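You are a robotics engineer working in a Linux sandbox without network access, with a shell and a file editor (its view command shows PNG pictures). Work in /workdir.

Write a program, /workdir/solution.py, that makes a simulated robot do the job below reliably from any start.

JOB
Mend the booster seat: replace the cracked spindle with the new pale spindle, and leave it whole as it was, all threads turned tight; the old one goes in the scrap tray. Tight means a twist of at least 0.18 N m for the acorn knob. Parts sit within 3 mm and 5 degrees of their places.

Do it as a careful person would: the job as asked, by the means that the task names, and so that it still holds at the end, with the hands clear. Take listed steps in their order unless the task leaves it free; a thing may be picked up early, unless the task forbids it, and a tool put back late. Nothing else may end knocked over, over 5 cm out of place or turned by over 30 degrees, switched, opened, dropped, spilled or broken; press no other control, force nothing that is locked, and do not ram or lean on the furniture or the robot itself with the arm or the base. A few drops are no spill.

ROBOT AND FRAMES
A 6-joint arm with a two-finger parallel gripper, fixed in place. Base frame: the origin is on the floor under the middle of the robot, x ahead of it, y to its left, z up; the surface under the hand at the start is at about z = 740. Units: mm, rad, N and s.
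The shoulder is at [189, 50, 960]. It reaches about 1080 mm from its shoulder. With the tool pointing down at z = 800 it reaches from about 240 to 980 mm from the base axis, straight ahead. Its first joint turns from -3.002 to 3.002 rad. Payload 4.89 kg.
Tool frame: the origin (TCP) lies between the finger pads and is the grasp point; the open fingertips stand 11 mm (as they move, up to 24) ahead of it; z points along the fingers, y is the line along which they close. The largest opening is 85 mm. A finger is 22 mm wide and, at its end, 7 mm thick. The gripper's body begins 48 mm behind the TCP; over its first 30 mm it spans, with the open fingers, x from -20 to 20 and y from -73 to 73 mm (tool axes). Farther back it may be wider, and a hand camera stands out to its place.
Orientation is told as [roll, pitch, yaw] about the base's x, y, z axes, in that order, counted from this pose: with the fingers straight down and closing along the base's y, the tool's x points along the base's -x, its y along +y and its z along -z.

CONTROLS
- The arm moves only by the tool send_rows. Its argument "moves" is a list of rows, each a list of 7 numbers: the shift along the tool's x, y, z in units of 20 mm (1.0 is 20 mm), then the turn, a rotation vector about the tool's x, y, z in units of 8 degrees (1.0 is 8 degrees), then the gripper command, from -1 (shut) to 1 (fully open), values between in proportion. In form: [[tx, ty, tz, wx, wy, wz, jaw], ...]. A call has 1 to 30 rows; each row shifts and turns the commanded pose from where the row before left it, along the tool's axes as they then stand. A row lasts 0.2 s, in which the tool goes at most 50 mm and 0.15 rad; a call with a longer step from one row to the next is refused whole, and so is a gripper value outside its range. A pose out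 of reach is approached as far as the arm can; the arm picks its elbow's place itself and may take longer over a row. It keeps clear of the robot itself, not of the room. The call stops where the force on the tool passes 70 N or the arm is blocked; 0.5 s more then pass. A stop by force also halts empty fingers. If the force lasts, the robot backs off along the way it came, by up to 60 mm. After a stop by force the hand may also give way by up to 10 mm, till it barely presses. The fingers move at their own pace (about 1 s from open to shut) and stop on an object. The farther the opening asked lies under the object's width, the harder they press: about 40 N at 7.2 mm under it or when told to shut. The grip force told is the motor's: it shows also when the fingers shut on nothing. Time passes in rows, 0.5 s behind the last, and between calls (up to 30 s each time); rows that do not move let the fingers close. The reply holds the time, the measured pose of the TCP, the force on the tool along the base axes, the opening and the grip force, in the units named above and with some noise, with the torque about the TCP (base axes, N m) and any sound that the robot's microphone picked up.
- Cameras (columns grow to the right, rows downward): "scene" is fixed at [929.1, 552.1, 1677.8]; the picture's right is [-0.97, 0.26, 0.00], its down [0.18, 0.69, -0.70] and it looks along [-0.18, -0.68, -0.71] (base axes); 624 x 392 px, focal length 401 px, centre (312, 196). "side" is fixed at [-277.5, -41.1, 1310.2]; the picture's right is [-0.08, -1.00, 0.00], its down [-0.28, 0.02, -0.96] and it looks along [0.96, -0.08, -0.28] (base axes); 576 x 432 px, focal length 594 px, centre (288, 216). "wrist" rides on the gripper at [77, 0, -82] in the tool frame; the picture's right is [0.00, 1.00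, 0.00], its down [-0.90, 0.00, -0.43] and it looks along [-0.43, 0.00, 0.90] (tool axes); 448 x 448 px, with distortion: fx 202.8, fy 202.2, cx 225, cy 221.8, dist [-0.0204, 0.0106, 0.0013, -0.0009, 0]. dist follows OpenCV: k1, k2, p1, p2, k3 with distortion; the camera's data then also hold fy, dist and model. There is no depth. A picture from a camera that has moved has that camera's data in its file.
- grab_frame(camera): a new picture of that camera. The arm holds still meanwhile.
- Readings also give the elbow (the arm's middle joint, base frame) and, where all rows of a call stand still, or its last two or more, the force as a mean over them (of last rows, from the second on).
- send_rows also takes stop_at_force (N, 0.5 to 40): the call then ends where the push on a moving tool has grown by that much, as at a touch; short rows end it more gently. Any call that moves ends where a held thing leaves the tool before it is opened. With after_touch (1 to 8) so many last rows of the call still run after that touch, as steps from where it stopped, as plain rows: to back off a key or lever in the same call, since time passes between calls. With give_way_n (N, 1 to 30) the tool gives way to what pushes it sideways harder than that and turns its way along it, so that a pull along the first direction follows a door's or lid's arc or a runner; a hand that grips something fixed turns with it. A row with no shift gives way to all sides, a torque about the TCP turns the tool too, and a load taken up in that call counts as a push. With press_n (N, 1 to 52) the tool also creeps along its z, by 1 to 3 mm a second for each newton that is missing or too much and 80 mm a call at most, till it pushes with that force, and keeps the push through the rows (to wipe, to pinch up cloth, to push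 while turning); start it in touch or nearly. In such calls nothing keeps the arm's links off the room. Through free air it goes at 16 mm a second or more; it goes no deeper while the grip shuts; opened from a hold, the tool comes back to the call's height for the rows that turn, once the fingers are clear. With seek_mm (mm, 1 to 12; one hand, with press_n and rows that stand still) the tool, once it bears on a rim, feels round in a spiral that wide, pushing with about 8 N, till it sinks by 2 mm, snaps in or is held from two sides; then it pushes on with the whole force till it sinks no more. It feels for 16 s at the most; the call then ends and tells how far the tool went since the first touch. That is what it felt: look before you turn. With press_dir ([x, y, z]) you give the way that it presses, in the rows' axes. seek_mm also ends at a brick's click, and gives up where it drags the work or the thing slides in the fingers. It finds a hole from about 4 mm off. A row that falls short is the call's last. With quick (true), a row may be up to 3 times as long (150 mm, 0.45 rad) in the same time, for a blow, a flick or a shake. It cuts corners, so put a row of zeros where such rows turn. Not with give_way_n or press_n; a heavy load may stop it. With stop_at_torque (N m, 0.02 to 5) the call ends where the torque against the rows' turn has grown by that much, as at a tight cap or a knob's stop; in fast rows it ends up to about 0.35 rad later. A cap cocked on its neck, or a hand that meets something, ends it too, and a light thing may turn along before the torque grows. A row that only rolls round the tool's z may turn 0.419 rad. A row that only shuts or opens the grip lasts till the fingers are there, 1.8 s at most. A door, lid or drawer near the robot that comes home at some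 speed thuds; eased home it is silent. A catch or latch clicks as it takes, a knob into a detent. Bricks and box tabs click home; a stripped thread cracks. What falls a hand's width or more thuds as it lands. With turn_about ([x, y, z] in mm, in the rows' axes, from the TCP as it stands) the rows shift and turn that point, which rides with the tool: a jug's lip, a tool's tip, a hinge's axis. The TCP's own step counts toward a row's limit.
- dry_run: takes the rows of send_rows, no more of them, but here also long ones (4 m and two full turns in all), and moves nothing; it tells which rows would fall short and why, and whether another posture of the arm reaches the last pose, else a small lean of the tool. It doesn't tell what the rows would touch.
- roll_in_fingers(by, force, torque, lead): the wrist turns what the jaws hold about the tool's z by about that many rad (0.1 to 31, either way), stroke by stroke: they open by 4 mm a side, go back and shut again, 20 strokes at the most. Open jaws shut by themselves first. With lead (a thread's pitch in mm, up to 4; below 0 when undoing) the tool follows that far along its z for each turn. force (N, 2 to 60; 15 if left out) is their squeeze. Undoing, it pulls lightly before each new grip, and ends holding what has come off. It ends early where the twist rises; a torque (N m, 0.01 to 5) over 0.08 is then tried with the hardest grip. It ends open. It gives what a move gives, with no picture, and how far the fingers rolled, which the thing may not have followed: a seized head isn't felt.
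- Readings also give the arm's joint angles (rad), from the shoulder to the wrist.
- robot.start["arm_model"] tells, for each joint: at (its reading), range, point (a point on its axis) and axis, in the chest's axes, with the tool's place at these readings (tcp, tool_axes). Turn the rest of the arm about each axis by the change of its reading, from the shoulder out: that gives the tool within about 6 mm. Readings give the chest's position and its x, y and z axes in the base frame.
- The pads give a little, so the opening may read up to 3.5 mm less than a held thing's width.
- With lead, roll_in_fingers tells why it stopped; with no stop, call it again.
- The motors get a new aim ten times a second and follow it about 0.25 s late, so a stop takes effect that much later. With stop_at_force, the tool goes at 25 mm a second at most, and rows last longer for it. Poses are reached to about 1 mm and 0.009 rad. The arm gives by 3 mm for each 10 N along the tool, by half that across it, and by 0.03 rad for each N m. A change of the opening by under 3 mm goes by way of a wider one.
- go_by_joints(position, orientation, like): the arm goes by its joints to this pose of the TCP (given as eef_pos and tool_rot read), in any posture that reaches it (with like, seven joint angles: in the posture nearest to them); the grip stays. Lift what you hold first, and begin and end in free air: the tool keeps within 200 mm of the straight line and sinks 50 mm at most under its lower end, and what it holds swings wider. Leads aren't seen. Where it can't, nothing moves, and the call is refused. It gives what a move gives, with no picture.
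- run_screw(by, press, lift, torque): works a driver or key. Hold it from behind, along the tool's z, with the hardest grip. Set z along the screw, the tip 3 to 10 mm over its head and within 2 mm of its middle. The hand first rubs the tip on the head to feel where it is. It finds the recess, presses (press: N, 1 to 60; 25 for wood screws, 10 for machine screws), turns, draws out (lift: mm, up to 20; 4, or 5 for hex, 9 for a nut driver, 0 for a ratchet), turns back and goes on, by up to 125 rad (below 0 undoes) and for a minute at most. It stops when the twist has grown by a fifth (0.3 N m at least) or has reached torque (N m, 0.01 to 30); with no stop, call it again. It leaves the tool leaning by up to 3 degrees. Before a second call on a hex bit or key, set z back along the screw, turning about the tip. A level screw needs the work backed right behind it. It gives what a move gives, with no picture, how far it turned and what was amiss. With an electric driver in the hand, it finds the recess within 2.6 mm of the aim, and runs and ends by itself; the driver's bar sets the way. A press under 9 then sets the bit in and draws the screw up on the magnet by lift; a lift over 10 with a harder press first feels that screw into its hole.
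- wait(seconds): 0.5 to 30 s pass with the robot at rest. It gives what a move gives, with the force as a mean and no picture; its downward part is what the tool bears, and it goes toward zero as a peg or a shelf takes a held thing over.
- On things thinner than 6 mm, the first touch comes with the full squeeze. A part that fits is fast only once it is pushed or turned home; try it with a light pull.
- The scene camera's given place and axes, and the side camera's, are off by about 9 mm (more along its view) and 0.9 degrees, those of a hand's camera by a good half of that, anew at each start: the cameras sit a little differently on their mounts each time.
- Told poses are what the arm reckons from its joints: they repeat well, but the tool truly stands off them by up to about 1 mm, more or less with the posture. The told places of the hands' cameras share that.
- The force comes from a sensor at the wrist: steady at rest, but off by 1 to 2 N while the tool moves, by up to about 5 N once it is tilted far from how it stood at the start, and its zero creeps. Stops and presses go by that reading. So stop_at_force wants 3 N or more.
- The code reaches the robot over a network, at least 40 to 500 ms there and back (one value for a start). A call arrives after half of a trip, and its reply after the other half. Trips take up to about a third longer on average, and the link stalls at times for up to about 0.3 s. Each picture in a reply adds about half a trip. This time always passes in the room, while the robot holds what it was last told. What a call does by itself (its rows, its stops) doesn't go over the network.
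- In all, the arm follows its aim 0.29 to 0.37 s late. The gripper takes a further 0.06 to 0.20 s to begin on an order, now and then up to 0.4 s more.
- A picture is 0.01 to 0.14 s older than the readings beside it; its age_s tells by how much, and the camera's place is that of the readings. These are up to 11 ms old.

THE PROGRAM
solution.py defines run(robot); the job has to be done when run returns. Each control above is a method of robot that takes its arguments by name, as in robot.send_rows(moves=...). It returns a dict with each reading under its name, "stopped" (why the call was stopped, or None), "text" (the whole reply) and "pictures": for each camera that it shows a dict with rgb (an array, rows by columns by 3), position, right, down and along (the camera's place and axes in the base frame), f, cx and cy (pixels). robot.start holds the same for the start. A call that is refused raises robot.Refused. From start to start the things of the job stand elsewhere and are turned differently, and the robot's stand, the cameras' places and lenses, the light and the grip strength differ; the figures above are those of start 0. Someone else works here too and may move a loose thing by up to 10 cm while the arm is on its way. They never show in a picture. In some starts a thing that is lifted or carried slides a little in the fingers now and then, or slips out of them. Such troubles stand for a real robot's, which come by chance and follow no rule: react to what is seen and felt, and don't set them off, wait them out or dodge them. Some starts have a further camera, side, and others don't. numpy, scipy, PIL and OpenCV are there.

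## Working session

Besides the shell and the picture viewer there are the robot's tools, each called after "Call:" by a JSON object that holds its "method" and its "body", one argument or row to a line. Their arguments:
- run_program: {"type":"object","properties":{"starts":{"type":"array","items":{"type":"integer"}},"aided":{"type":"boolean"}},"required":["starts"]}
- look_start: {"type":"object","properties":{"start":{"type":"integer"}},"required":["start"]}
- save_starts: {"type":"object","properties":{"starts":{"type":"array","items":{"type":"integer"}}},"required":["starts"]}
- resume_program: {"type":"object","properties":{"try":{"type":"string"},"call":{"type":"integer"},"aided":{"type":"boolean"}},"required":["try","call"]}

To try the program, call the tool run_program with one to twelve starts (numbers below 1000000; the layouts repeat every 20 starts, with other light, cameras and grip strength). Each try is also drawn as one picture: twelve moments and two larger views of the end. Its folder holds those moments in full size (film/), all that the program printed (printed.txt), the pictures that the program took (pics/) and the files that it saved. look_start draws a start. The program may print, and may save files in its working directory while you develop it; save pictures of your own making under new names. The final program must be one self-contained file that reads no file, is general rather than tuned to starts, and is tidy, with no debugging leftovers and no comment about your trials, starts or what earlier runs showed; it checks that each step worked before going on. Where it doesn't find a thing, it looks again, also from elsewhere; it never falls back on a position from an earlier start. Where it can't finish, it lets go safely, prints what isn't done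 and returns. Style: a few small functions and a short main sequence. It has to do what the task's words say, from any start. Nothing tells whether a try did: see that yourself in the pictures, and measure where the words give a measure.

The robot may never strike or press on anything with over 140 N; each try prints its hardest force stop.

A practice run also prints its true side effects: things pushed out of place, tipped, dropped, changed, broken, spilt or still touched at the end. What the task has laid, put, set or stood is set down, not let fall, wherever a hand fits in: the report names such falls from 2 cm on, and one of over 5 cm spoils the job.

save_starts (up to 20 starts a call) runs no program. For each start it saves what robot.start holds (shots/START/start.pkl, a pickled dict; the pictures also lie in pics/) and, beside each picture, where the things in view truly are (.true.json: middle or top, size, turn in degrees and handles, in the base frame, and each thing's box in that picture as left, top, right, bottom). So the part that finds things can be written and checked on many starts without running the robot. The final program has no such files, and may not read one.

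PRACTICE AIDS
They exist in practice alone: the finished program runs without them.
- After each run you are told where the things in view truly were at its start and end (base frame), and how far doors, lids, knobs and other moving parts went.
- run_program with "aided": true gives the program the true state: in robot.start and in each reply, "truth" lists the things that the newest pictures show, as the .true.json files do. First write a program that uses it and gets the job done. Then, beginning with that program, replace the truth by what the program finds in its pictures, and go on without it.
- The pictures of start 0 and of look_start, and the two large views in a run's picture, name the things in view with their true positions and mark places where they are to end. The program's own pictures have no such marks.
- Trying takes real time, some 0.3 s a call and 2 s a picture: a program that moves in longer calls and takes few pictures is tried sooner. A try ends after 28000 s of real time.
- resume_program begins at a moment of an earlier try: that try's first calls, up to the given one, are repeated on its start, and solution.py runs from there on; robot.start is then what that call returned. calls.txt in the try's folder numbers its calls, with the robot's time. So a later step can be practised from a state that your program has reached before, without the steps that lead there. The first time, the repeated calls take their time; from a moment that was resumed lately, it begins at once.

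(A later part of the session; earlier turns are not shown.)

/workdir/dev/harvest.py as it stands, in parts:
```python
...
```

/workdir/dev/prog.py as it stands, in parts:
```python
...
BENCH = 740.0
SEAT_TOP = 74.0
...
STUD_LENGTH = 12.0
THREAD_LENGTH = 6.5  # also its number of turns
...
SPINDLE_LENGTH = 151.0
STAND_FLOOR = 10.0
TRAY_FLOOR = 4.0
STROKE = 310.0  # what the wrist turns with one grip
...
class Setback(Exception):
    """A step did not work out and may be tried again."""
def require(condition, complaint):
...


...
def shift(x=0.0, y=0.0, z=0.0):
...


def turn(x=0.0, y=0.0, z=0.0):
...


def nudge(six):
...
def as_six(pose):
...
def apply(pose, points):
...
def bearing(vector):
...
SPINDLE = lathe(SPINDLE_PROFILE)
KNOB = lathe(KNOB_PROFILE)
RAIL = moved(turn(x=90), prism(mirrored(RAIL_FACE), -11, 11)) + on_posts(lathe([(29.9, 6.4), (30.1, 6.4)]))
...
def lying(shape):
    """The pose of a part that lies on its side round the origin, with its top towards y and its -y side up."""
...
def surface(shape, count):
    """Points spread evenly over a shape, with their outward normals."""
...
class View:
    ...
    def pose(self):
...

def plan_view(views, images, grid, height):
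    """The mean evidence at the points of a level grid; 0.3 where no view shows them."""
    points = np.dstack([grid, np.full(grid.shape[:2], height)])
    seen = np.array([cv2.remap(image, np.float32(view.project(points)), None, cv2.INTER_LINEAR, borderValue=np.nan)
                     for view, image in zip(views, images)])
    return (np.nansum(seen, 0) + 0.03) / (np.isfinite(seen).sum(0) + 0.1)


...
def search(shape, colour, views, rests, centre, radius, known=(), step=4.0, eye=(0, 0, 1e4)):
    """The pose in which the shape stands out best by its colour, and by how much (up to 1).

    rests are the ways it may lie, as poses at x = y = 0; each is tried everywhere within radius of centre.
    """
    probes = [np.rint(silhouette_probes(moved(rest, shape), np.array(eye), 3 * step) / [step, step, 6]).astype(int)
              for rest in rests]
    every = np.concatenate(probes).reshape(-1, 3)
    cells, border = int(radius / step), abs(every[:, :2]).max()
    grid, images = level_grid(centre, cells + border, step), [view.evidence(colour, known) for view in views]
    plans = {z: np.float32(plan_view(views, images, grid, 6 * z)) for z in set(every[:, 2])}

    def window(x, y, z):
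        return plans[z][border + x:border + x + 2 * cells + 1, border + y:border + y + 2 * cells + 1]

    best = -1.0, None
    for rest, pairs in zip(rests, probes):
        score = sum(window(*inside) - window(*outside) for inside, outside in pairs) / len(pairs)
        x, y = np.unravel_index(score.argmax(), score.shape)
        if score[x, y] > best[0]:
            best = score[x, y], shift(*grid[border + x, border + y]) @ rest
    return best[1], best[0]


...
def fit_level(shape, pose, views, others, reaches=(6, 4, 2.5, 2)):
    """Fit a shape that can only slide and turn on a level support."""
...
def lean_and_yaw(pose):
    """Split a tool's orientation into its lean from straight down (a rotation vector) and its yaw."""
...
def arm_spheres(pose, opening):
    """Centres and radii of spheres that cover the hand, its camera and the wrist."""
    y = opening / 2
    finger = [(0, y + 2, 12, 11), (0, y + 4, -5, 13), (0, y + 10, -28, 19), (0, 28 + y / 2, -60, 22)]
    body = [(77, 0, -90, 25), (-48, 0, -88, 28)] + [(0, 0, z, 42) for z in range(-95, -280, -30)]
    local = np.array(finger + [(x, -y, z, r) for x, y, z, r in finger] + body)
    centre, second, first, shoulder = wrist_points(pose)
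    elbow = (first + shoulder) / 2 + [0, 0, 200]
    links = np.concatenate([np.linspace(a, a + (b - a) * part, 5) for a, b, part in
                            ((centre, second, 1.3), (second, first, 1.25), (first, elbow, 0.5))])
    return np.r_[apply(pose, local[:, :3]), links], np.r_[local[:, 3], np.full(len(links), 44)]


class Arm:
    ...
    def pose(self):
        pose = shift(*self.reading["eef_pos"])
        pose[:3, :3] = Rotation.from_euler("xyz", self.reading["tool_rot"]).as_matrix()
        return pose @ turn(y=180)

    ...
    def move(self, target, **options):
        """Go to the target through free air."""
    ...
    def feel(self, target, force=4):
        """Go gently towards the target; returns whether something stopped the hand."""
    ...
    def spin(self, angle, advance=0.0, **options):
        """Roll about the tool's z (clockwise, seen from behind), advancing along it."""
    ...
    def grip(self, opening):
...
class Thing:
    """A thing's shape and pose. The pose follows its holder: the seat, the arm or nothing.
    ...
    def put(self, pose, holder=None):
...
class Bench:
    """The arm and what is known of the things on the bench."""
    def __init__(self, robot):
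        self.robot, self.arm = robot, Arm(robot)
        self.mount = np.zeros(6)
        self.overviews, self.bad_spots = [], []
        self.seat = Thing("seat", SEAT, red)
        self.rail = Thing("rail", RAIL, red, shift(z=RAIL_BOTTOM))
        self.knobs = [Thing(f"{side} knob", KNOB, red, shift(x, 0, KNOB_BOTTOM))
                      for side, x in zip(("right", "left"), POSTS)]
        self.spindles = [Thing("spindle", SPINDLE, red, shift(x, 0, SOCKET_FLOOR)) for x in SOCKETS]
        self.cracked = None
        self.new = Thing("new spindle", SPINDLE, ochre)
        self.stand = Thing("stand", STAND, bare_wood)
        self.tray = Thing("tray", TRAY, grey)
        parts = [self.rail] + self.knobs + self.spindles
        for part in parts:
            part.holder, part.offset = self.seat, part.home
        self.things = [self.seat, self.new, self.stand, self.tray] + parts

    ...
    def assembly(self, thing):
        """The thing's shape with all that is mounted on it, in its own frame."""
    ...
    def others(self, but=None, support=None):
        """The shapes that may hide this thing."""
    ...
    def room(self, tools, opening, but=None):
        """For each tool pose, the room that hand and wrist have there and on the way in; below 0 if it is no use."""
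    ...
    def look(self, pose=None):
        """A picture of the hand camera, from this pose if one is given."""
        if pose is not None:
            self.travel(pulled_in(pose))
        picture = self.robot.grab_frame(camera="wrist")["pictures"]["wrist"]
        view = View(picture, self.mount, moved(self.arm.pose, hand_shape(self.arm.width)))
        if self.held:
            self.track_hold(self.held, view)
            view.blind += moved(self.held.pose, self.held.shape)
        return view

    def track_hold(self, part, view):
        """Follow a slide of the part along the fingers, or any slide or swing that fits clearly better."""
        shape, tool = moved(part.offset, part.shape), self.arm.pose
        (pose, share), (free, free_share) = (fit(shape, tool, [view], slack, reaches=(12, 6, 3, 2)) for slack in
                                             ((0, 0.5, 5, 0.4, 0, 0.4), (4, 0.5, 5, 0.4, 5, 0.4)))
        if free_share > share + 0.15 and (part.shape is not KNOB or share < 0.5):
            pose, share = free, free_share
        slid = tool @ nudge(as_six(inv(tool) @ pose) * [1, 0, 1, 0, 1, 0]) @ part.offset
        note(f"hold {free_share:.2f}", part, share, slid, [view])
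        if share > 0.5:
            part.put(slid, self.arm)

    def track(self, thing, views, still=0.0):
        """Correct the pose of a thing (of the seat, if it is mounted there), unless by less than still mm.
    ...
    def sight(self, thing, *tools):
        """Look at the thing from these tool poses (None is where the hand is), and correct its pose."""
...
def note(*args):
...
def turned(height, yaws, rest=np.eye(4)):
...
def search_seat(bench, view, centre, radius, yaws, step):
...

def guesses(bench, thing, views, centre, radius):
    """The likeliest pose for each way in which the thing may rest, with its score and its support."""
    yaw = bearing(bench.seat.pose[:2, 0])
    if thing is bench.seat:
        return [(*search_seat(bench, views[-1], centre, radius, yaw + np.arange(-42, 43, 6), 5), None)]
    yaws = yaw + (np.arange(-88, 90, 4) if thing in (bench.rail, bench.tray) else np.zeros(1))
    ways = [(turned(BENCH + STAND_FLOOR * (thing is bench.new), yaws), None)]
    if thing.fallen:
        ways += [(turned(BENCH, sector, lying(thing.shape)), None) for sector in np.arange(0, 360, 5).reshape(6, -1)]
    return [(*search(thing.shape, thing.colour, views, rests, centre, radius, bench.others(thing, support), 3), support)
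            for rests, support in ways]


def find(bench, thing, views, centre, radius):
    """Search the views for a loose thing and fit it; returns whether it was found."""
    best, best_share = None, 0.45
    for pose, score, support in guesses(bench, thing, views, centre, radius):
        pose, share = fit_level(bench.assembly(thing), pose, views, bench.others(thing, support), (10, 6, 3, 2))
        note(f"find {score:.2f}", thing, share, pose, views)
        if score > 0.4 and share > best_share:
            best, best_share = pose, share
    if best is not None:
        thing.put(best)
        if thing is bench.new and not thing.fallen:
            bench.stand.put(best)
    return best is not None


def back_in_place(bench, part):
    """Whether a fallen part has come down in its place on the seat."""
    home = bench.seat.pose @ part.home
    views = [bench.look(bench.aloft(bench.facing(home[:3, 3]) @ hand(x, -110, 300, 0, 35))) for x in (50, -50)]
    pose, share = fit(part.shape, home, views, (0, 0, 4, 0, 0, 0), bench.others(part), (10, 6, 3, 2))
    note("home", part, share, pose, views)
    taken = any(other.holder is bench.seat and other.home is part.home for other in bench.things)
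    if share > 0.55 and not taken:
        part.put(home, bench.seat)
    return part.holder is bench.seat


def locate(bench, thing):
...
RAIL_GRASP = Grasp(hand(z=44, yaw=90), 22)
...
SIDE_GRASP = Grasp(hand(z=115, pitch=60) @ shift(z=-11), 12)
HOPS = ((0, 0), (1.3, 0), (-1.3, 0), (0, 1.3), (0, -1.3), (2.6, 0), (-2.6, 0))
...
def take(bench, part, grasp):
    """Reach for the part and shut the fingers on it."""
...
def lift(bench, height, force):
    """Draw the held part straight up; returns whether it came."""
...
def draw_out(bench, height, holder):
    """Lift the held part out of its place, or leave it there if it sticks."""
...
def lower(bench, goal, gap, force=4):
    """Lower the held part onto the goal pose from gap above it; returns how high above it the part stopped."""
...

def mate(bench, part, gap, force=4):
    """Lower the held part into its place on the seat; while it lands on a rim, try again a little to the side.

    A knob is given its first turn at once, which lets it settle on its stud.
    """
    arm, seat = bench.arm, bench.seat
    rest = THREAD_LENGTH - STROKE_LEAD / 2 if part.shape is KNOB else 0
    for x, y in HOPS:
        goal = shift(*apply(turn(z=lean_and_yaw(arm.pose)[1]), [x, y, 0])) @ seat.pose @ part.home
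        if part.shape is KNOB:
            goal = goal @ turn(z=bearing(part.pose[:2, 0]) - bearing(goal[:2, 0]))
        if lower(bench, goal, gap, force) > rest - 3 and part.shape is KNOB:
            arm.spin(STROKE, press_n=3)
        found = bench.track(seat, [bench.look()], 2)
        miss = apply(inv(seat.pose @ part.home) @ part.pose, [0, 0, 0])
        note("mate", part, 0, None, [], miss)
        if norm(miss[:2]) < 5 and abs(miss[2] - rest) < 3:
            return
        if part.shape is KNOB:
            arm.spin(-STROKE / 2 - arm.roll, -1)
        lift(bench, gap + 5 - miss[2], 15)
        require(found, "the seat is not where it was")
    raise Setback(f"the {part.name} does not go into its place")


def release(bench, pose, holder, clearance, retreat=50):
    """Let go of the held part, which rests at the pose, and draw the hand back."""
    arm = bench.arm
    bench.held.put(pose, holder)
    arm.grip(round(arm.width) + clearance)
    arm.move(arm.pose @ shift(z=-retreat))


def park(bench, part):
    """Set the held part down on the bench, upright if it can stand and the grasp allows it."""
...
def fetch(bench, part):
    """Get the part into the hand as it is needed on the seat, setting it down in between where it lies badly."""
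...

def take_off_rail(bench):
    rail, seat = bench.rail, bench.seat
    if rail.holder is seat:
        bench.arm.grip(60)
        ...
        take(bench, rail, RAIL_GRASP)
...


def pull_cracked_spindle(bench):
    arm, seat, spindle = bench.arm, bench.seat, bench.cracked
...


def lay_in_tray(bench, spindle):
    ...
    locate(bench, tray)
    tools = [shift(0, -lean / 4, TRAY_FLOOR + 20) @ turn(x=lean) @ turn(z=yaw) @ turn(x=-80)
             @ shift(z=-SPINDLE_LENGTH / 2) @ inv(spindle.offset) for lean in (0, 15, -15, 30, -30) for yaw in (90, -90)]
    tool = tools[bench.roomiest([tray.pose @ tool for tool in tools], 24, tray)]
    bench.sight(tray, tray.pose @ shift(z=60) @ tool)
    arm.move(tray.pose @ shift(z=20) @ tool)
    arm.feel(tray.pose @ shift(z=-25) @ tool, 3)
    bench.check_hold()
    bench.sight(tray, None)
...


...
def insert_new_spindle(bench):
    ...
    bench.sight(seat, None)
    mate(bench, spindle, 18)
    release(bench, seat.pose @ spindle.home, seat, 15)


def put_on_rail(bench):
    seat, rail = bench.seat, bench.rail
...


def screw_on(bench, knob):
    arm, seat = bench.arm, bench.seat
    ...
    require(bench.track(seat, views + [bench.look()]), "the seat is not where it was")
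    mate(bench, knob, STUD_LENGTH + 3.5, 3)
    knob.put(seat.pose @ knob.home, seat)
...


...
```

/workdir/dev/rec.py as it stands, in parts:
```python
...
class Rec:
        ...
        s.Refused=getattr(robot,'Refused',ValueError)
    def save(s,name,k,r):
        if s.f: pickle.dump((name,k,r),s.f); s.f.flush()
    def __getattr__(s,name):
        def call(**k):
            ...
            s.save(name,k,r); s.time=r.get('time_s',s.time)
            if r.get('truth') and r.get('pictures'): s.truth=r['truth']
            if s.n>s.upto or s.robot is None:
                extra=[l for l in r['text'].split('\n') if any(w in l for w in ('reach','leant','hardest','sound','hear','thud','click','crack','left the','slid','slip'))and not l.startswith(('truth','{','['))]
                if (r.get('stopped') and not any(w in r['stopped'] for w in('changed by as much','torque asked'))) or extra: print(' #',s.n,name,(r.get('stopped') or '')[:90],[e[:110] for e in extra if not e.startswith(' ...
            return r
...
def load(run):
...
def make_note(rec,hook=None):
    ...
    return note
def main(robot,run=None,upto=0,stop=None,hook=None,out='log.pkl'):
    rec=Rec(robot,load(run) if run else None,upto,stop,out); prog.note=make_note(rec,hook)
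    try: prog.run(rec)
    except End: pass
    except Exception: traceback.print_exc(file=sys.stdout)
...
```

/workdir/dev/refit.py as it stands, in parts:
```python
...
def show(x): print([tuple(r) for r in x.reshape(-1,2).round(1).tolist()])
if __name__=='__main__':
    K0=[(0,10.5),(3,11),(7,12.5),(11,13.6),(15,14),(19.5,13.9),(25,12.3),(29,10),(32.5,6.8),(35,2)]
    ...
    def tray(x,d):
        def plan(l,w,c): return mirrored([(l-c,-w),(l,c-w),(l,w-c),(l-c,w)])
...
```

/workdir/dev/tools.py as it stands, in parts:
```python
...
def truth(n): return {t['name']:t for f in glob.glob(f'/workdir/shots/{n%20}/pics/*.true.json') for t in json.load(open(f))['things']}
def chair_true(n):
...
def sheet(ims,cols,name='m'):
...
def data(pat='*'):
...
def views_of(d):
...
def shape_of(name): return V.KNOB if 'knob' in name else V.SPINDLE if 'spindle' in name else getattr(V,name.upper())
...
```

View /workdir/v/m28.png

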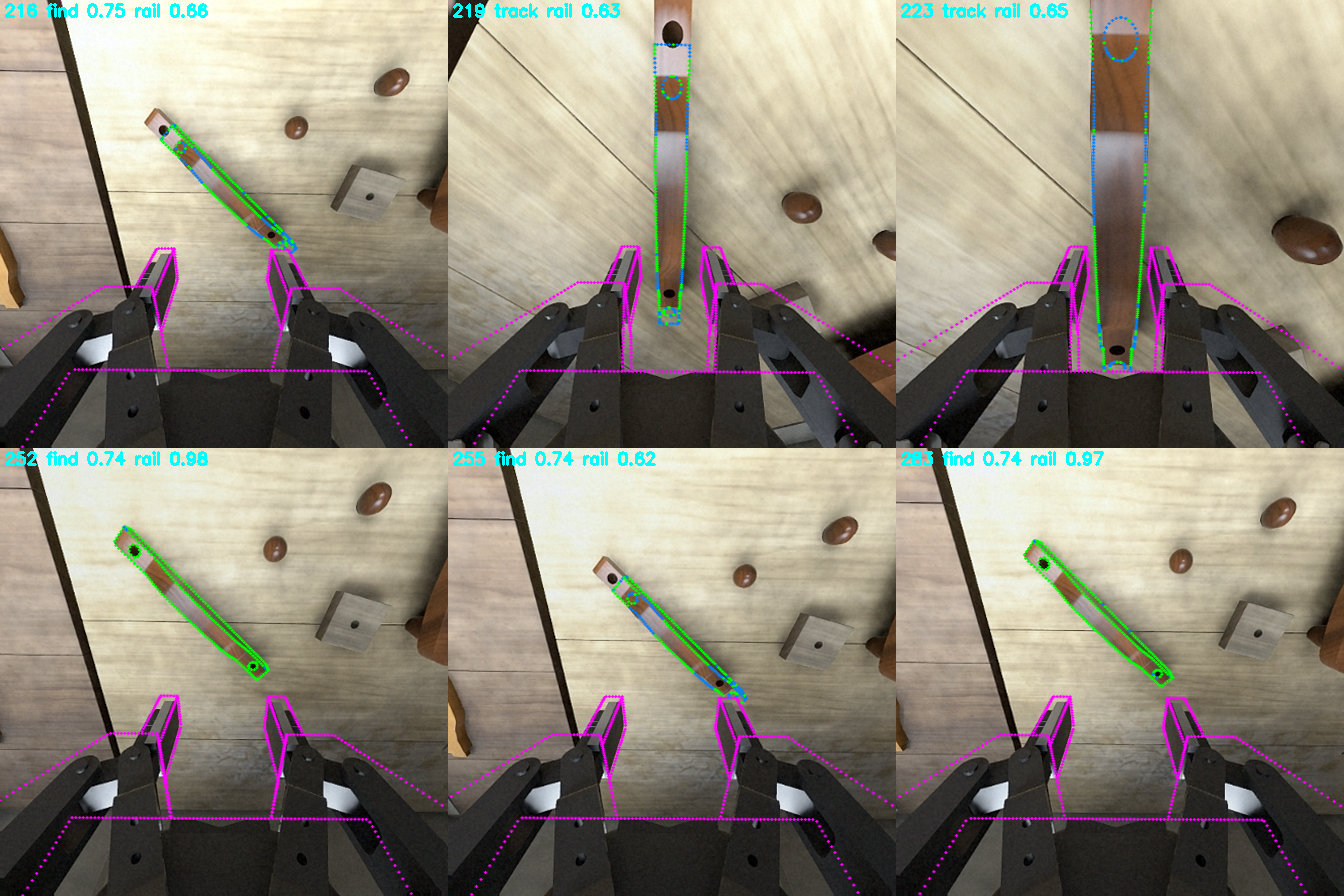

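```bash
cd /workdir/dev; python3 - <<'E'
import rec
from tools import *
L=rec.load('023_start19')
ims=[]
for i in (212,214,216,218,222,224,226):
    if 'wrist' in L[i][2].get('pictures',{}):
        im=L[i][2]['pictures']['wrist']['rgb'][:,:,::-1].copy(); cv2.putText(im,str(i),(4,16),0,.55,(255,255,0),2); ims.append(im)
print([i for i in range(208,230) if L[i][0]=='grab_frame'])
ims=[L[i][2]['pictures']['wrist']['rgb'][:,:,::-1].copy() for i in range(208,230) if L[i][0]=='grab_frame'][:6]
sheet(ims,3)
E
```

```text
[212, 214, 216, 218, 220, 222, 224, 226]
```

View /workdir/v/m.png

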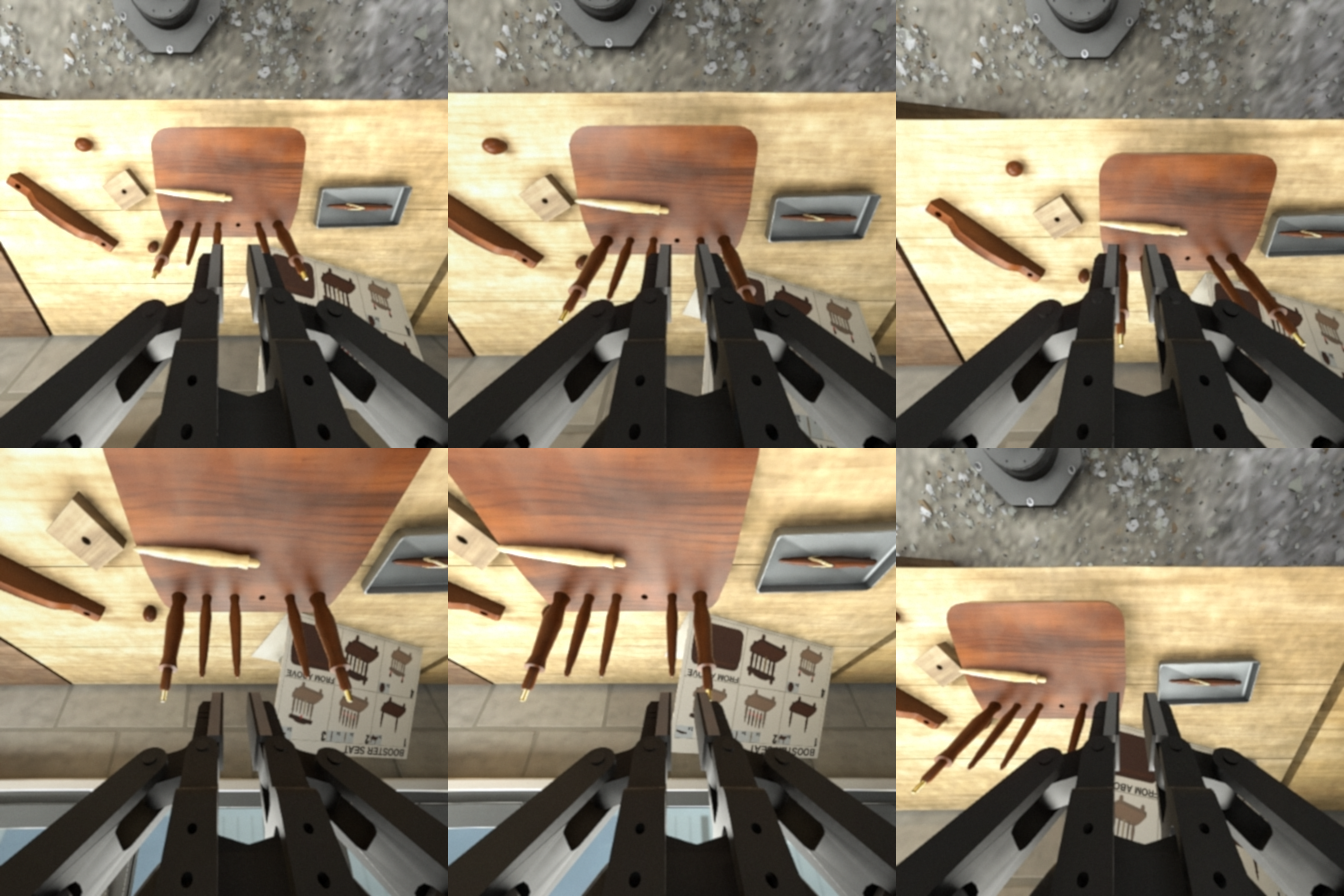

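```bash
cd /workdir/dev; python3 harvest.py 023_start{14,15,18,19,21,22,23,24,25,26,27,28} 2>&1 | tr '\n' ' '; python3 - <<'E'
s=open('prog.py').read()
def rep(a,b):
    global s
    assert s.count(a)==1,(s.count(a),a)
    s=s.replace(a,b)
# arm model
rep('''    elbow = (first + shoulder) / 2 + [0, 0, 200]
    links = np.concatenate([np.linspace(a, a + (b - a) * part, 5) for a, b, part in
                            ((centre, second, 1.3), (second, first, 1.25), (first, elbow, 0.5))])
    return np.r_[apply(pose, local[:, :3]), links], np.r_[local[:, 3], np.full(len(links), 44)]
''','''    elbow = (first + shoulder) / 2 + [0, 0, np.sqrt(max(0, 408 ** 2 - norm(first - shoulder) ** 2 / 4))]
    links = np.concatenate([np.linspace(np.r_[a, near], np.r_[a + (b - a) * part, far], 6) for a, b, part, near, far in
                            ((centre, second, 1.3, 48, 48), (second, first, 1.25, 50, 72), (first, elbow, 0.6, 68, 60))])
    return np.r_[apply(pose, local[:, :3]), links[:, :3]], np.r_[local[:, 3], links[:, 3]]
''')
rep('''        slid = tool @ nudge(as_six(inv(tool) @ pose) * [1, 0, 1, 0, 1, 0]) @ part.offset
''','''        end_on = part.shape is SPINDLE and abs(part.offset[2, 2]) > 0.9
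        slid = tool @ nudge(as_six(inv(tool) @ pose) * [1, 0, not end_on, 0, 1, 0]) @ part.offset
''')
rep('''        """Follow a slide of the part along the fingers, or any slide or swing that fits clearly better."""
''','''        """Follow a slide of the part along the fingers, or any slide or swing that fits clearly better.

        A spindle's slide along its own axis hardly shows, and is left to be felt.
        """
''')
a=s.index('def mate('); b=s.index('def release(')
s=s[:a]+'''def mate(bench, part, gap, force, low, high):
    """Lower the held part into its place until it stops between these heights; from a rim, try a little to the side.

    A knob is given its first turn at once, which lets it settle on its stud. The rail, once it is over the studs, is
    pressed harder, so that the tapers of posts and spindles guide it.
    """
    arm, seat = bench.arm, bench.seat
    for x, y in HOPS:
        goal = shift(*apply(turn(z=lean_and_yaw(arm.pose)[1]), [x, y, 0])) @ seat.pose @ part.home
        if part.shape is KNOB:
            goal = goal @ turn(z=bearing(part.pose[:2, 0]) - bearing(goal[:2, 0]))
        height = lower(bench, goal, gap, force)
        if part.shape is KNOB and height > low:
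            arm.spin(STROKE, press_n=3)
        if part.shape is RAIL and 2 < height < 32:
            arm.feel(shift(z=-height - 6) @ arm.pose, 14)
        found = bench.track(seat, [bench.look()], 2)
        height = (part.pose - goal)[2, 3]
        note("mate", part, height, None, [])
        if low < height < high:
            return
        if part.shape is KNOB:
            arm.spin(-STROKE / 2 - arm.roll, -1)
        lift(bench, gap + 5 - height, 15)
        require(found, "the seat is not where it was")
    raise Setback(f"the {part.name} does not go into its place")


'''+s[b:]
rep("mate(bench, spindle, 18)","mate(bench, spindle, 26, 4, -5, 11)")
rep("mate(bench, knob, STUD_LENGTH + 3.5, 3)","mate(bench, knob, STUD_LENGTH + 3.5, 3, THREAD_LENGTH - 3.5, THREAD_LENGTH + 2.5)")
a=s.index('def take_off_rail('); b=s.index('def pull_cracked_spindle(')
s=s[:a]+'''def lift_rail(bench, rail):
    bench.arm.grip(60)
    bench.sight(rail, rail.pose @ RAIL_GRASP.pose @ shift(z=-60))
    take(bench, rail, RAIL_GRASP)
    draw_out(bench, 80, bench.seat)
    bench.sight(bench.seat, None)


def take_off_rail(bench):
    if bench.rail.holder is bench.seat:
        lift_rail(bench, bench.rail)
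    if bench.held is bench.rail:
        park(bench, bench.rail)


'''+s[b:]
a=s.index('def put_on_rail('); b=s.index('def screw_on(')
s=s[:a]+'''def bring_over_posts(bench, rail):
    seat = bench.seat
    bench.sight(seat, seat.pose @ shift(0, -45, 76) @ rail.home @ inv(rail.offset))
    bench.arm.move(seat.pose @ shift(z=70) @ rail.home @ inv(rail.offset))
    bench.sight(seat, None)


def put_on_rail(bench):
    """A rail that was taken lying flat is only threaded on the posts, and then taken again from above."""
    seat, rail = bench.seat, bench.rail
    if rail.holder is None:
        fetch(bench, rail)
    if bench.held is rail and rail.offset[2, 2] > -0.5:
        bring_over_posts(bench, rail)
        require(lower(bench, seat.pose @ shift(z=36) @ rail.home, 10, 5) < -5, "the rail does not go onto the posts")
        release(bench, seat.pose @ rail.home, seat, 34)
    if rail.holder is seat:
        lift_rail(bench, rail)
    bring_over_posts(bench, rail)
    mate(bench, rail, 46, 5, -3, 3)
    release(bench, seat.pose @ rail.home, seat, 22)


'''+s[b:]
rep('''    tools = [shift(0, -lean / 4, TRAY_FLOOR + 20) @''','''    tools = [shift(0, -lean / 4, TRAY_FLOOR + 12) @''')
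rep('''    bench.sight(tray, tray.pose @ shift(z=60) @ tool)
    arm.move(tray.pose @ shift(z=20) @ tool)
    arm.feel(tray.pose @ shift(z=-25) @ tool, 3)
''','''    bench.sight(tray, tray.pose @ shift(z=65) @ tool)
    arm.move(tray.pose @ shift(z=30) @ tool)
    arm.feel(tray.pose @ shift(z=-15) @ tool, 3)
''')
open('prog.py','w').write(s)
E
cat > t8.py <<'E'
from tools import *
import prog
class R: start={'eef_pos':[0,0,0],'tool_rot':[0,0,0],'width':85}
for n in range(20):
    b=Bench(R()); b.seat.put(chair_true(n)); t=truth(n)['scrap']; b.tray.put(shift(*t['top'][:2],740)@turn(z=t['yaw']))
    for p in [b.rail]+b.knobs+[b.spindles[1]]: p.holder=p.offset=None
    off=inv(SIDE_GRASP.pose)
    tools=[shift(0,-lean/4,TRAY_FLOOR+12)@turn(x=lean)@turn(z=yaw)@turn(x=-80)@shift(z=-SPINDLE_LENGTH/2)@inv(off) for lean in (0,15,-15,30,-30) for yaw in (90,-90)]
    print(n,b.seat.pose[:2,3].round(),b.room([b.tray.pose@t for t in tools],24,b.tray).round(), b.room([b.seat.pose@shift(-21,0,60)@SIDE_GRASP.pose],32).round())
E
python3 t8.py
```

```text
023_start14 159 False 023_start15 65 False 023_start18 65 False 023_start19 161 False 023_start21 83 False 023_start22 65 False 023_start23 65 False 023_start24 65 False 023_start25 65 False 023_start26 65 False 023_start27 65 False 023_start28 80 False 0 [ 684. -190.] [-99. -32.  80.  -3. -99. -32.  94.  24. -99.  -4.] [8.]
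1 [ 649. -225.] [ 81. -24.  80.   8. -99. -31.  96.  24. -99.  -2.] [8.]
2 [ 755. -260.] [-99. -24. -99.  10. -99. -31.  98.  24. -99. -99.] [8.]
3 [ 649. -296.] [ 78. -10.  82.  28. -99. -27. 101.  24. -99.  -3.] [8.]
4 [ 684. -190.] [-99. -32.  80.  -3. -99. -32.  94.  24. -99.  -4.] [8.]
5 [ 755. -260.] [-99. -24. -99.  10. -99. -31.  98.  24. -99. -99.] [8.]
6 [ 578. -225.] [ 81. -20.  80.  14.  75. -29.  95.  24. -99.  -1.] [8.]
7 [ 685. -331.] [-99.  -6.  84.  29. -99. -25. 104.  24. -99. -99.] [8.]
8 [ 614. -260.] [ 79. -14.  80.  22. -99. -28.  98.  24. -99.  -3.] [8.]
9 [ 720. -225.] [-99. -28. -99.   4. -99. -31.  96.  24. -99. -99.] [8.]
10 [ 791. -295.] [-99. -20. -99.  16. -99. -99. -99.  25. -99. -99.] [8.]
11 [ 720. -366.] [-99.  -2.  86.  29. -99. -24. 102.  24. -99. -99.] [8.]
12 [ 826. -260.] [-99. -27. -99.   6. -99. -99. -99.  24. -99. -99.] [8.]
13 [ 720. -295.] [-99. -15. -99.  22. -99. -28. 101.  24. -99. -99.] [8.]
14 [ 755. -260.] [-99. -24. -99.  10. -99. -31.  98.  24. -99. -99.] [8.]
15 [ 755. -331.] [-99. -12. -99.  26. -99. -28. 104.  24. -99. -99.] [8.]
16 [ 755. -260.] [-99. -24. -99.  10. -99. -31.  98.  24. -99. -99.] [8.]
17 [ 578. -296.] [ 77.  -3.  82.  29.  85. -24. 101.  24. -99.  -5.] [8.]
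18 [ 755. -190.] [-99. -34. -99.  -7. -99. -32. -99.  24. -99. -99.] [8.]
19 [ 685. -331.] [-99.  -6.  84.  29. -99. -25. 104.  24. -99. -99.] [8.]
```

```bash
cd /workdir/dev; python3 - <<'E'
s=open('prog.py').read()
def rep(a,b):
    global s
    assert s.count(a)==1,(s.count(a),a)
    s=s.replace(a,b)
rep("shift(0, -lean / 4, TRAY_FLOOR + 12)","shift(0, lean / 4, TRAY_FLOOR + 12)")
rep('''def plan_view(views, images, grid, height):
    """The mean evidence at the points of a level grid; 0.3 where no view shows them."""
''','''def shade(warm, yellow, bright):
    """For a thing on a ground of its own colour: not evidence by itself, but a change by 1 across an edge is."""
    return np.log(bright + 10) / 0.25


def plan_view(views, images, grid, height, unseen=0.3):
    """The mean evidence at the points of a level grid."""
''')
rep('''    return (np.nansum(seen, 0) + 0.03) / (np.isfinite(seen).sum(0) + 0.1)
''','''    count = np.isfinite(seen).sum(0)
    return np.where(count > 0, np.nansum(seen, 0) / np.maximum(count, 1), unseen)
''')
rep('''    plans = {z: np.float32(plan_view(views, images, grid, 6 * z)) for z in set(every[:, 2])}
''','''    unseen = np.nan if colour is shade else 0.3
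    plans = {z: np.float32(plan_view(views, images, grid, 6 * z, unseen)) for z in set(every[:, 2])}
''')
rep('''        score = sum(window(*inside) - window(*outside) for inside, outside in pairs) / len(pairs)
''','''        steps = np.array([window(*inside) - window(*outside) for inside, outside in pairs])
        score = (np.nan_to_num(abs(steps)).clip(0, 1) if colour is shade else steps).mean(0)
''')
a=s.index('def guesses('); b=s.index('def back_in_place(')
s=s[:a]+'''def guesses(bench, thing, views, centre, radius):
    """The likeliest pose for each way in which the thing may rest, with its score."""
    seat, yaw = bench.seat, bearing(bench.seat.pose[:2, 0])
    if thing is seat:
        return [search_seat(bench, views[-1], centre, radius, yaw + np.arange(-42, 43, 6), 5)]
    yaws = yaw + (np.arange(-88, 90, 4) if thing in (bench.rail, bench.tray) else np.zeros(1))
    upright = turned(BENCH + STAND_FLOOR * (thing is bench.new), yaws)
    found = [search(thing.shape, thing.colour, views, upright, centre, radius, bench.others(thing), 3)]
    if thing.fallen:
        for sector in np.arange(0, 360, 5).reshape(6, -1):
            found.append(search(thing.shape, thing.colour, views, turned(BENCH, sector, lying(thing.shape)),
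                                centre, radius, bench.others(thing), 3))
            found.append(search(thing.shape, shade if thing.colour is red else bare_wood, views,
                                turned(BENCH + SEAT_TOP, sector, lying(thing.shape)),
                                apply(seat.pose, [0, -80, 0]), 130, bench.others(thing, seat), 2))
    return found


def settle(shape, pose, views, others):
    """Fit the shape from a rough pose; if it fits poorly, also from farther along its length."""
    points = apply(pose, surface(shape, 50)[0])[:, :2]
    along = np.linalg.svd(points - points.mean(0))[2][0]
    fits = []
    for distance in (0, -15, 15, -30, 30):
        fits.append(fit_level(shape, shift(*along * distance) @ pose, views, others, (10, 6, 3, 2)))
        if not 0.35 < fits[0][1] < 0.85:
            break
    return max(fits, key=lambda entry: entry[1])


def find(bench, thing, views, centre, radius):
    """Search the views for a loose thing and fit it; returns whether it was found."""
    best, best_share = None, 0.55
    for pose, score in guesses(bench, thing, views, centre, radius):
        if score > 0.35:
            pose, share = settle(bench.assembly(thing), pose, views, bench.others(thing))
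            note(f"find {score:.2f}", thing, share, pose, views)
            if share > best_share:
                best, best_share = pose, share
    if best is not None:
        thing.put(best)
        if thing is bench.new and not thing.fallen:
            bench.stand.put(best)
    return best is not None


'''+s[b:]
open('prog.py','w').write(s)

s=open('rec.py').read()
s=s.replace('''def main(robot,run=None,upto=0,stop=None,hook=None,out='log.pkl'):
    rec=Rec(robot,load(run) if run else None,upto,stop,out); prog.note=make_note(rec,hook)
    try: prog.run(rec)
''','''class Dropper:
    """Practice only: opens the fingers part of the way through a carry, behind the program's back."""
    def __init__(s,rec,plan):
        s.rec=rec; s.plan=dict(plan); s.carry=-1; s.part=None; s.k=0; s.seen={}; s.bench=None; s.key=None
    def __getattr__(s,n): return getattr(s.rec,n)
    def send_rows(s,moves,**k):
        b=s.bench; part=b.held if b else None
        if part is not s.part:
            s.part=part; s.k=0.0
            if part:
                late=b.new.holder is b.seat
                s.key=part.name.split()[0]+('2' if late else '1')
        if part and s.key in s.plan and not k.get('press_n'):
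            for i,m in enumerate(moves):
                s.k+=20*norm(m[:3])
                if s.k>s.plan[s.key]:
                    del s.plan[s.key]
                    s.rec.send_rows(moves=moves[:i+1],**k)
                    s.rec.send_rows(moves=[[0]*6+[min(1,(b.arm.width+12)/42.5-1)]])
                    r=dict(s.rec.send_rows(moves=[[0]*6+[-1]])); r['stopped']='the held thing left the tool'
                    P=inv(b.seat.pose)@b.arm.pose; print(' DROP',s.key,'call',s.rec.n,apply(inv(b.seat.pose),r['eef_pos']).round()); return r
        return s.rec.send_rows(moves=moves,**k)
def claim(plans):
    for i,p in enumerate(plans):
        try: os.mkdir(f'/workdir/dev/claims/{i}'); return p
        except FileExistsError: pass
    return {}
def main(robot,run=None,upto=0,stop=None,hook=None,out='log.pkl',plans=None):
    if plans: robot.start['plan']=claim(plans)
    rec=Rec(robot,load(run) if run else None,upto,stop,out); prog.note=make_note(rec,hook)
    rob=rec
    if rec.start.get('plan'):
        rob=Dropper(rec,rec.start['plan']); init=prog.Bench.__init__; print('plan',rec.start['plan'])
        def keep(s,r): init(s,r); rob.bench=s
        prog.Bench.__init__=keep
    try: prog.run(rob)
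''')
s=s.replace("extra=[l for l in r['text'].split('\\n') if any(w in l for w in ('reach','leant','hardest','sound','hear','thud','click','crack','left the','slid','slip'))and","extra=[l for l in r['text'].split('\\n') if any(w in l for w in ('reach','leant','stops so far','left the','slid','slip'))and")
s=s.replace("print(' #',s.n,name,(r.get('stopped') or '')[:90],[e[:110] for e in extra if not e.startswith('stopped')],r.get('fingers rolled',''))","s.say(' #',s.n,(r.get('stopped') or '')[14:60],[e[:50] for e in extra if not e.startswith('stopped')])")
s=s.replace("    def save(s,name,k,r):","    said=0\n    def say(s,*a):\n        s.said+=1\n        if s.said<8: print(*a)\n        if s.notes: print(*a,file=s.notes)\n    def save(s,name,k,r):")
open('rec.py','w').write(s)
E
cat > drops.sh <<'E'
#!/bin/bash
# drops.sh 'python list of plans'
rm -rf /workdir/dev/claims; mkdir /workdir/dev/claims
cat > /workdir/solution.py <<F
import sys; sys.path.insert(0,'/workdir/dev')
import rec
def run(robot): rec.main(robot,plans=$1)
F
E
chmod +x drops.sh
cat > t9.py <<'E'
# re-run find() on harvested find records: t9.py run n name [fallen]
from tools import *
import prog
class R: start={'eef_pos':[0,0,0],'tool_rot':[0,0,0],'width':85}
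def bench_of(d):
    b=Bench(R()); b.seat.put(d['seat']); b.things=[b.seat]
    for n,p in d['others']:
        if n=='seat': continue
        t=Thing(n,shape_of(n),red); t.put(p); b.things.append(t)
    n=d['name']; t={'rail':b.rail,'tray':b.tray,'new spindle':b.new}.get(n) or Thing(n,shape_of(n),red,np.eye(4))
    t.put(d['prior'] if d['prior'] is not None else d['pose']); b.things.append(t); return b,t
def redo(d,fallen,radius=140,views=None):
    b,t=bench_of(d); t.fallen=fallen; out=[]
    prog.note=lambda tag,th,share,pose,views,*a: out.append((tag,share,pose))
    t0=time.time(); ok=find(b,t,views or views_of(d),t.pose[:2,3],radius)
    return ok,t,out,time.time()-t0
if __name__=='__main__':
    for run,ns,fallen in(('023_start28',(216,230,244,255,269),False),('023_start19',(216,),True),('023_start14',(285,),True)):
        D=data(run)
        for n in ns:
            d=[d for d in D if d['n']==n and d['tag'].startswith('find')][0]
            ok,t,out,dt=redo(d,fallen); print(run,n,ok,(inv(d['seat'])@t.pose)[:3,3],'%.1fs'%dt,[(a[5:],round(float(b),2)) for a,b,_ in out])
E
python3 t9.py
```

```text
023_start28 216 True [418.34 -22.05  -0.59] 0.5s [('0.83', 0.96)]
023_start28 230 True [418.52 -22.29  -0.59] 0.5s [('0.81', 0.99)]
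023_start28 244 True [418.47 -22.05  -0.59] 0.5s [('0.80', 0.98)]
023_start28 255 True [418.38 -21.96  -0.59] 0.5s [('0.82', 0.97)]
023_start28 269 True [418.33 -22.08  -0.59] 0.5s [('0.79', 0.98)]
023_start19 216 True [ -6.49 -60.94  85.  ] 2.0s [('0.37', 0.47), ('0.70', 0.91), ('0.38', 0.34), ('0.67', 0.64)]
023_start14 285 True [370.34 -13.52  11.  ] 2.6s [('0.51', 0.39), ('0.53', 0.4), ('0.91', 0.96)]
```

```bash
cd /workdir/dev; cp prog.py prog_v6.py; ./drops.sh "[{'right1':40,'cracked1':90,'left2':200},{'left1':200,'new1':200,'rail2':100},{'right1':250,'left1':500,'new1':600},{'rail1':70,'right2':300},{'rail1':300,'new1':420},{'cracked1':250,'new1':60,'left2':520},{'cracked1':520,'new1':720,'right2':100},{'right1':10,'rail2':450},{'left1':60,'rail2':620},{'rail1':560,'cracked1':40},{'new1':330,'left2':420,'right2':450},{'right1':450,'left1':330,'cracked1':900}]"
```

```text
(no output)
```

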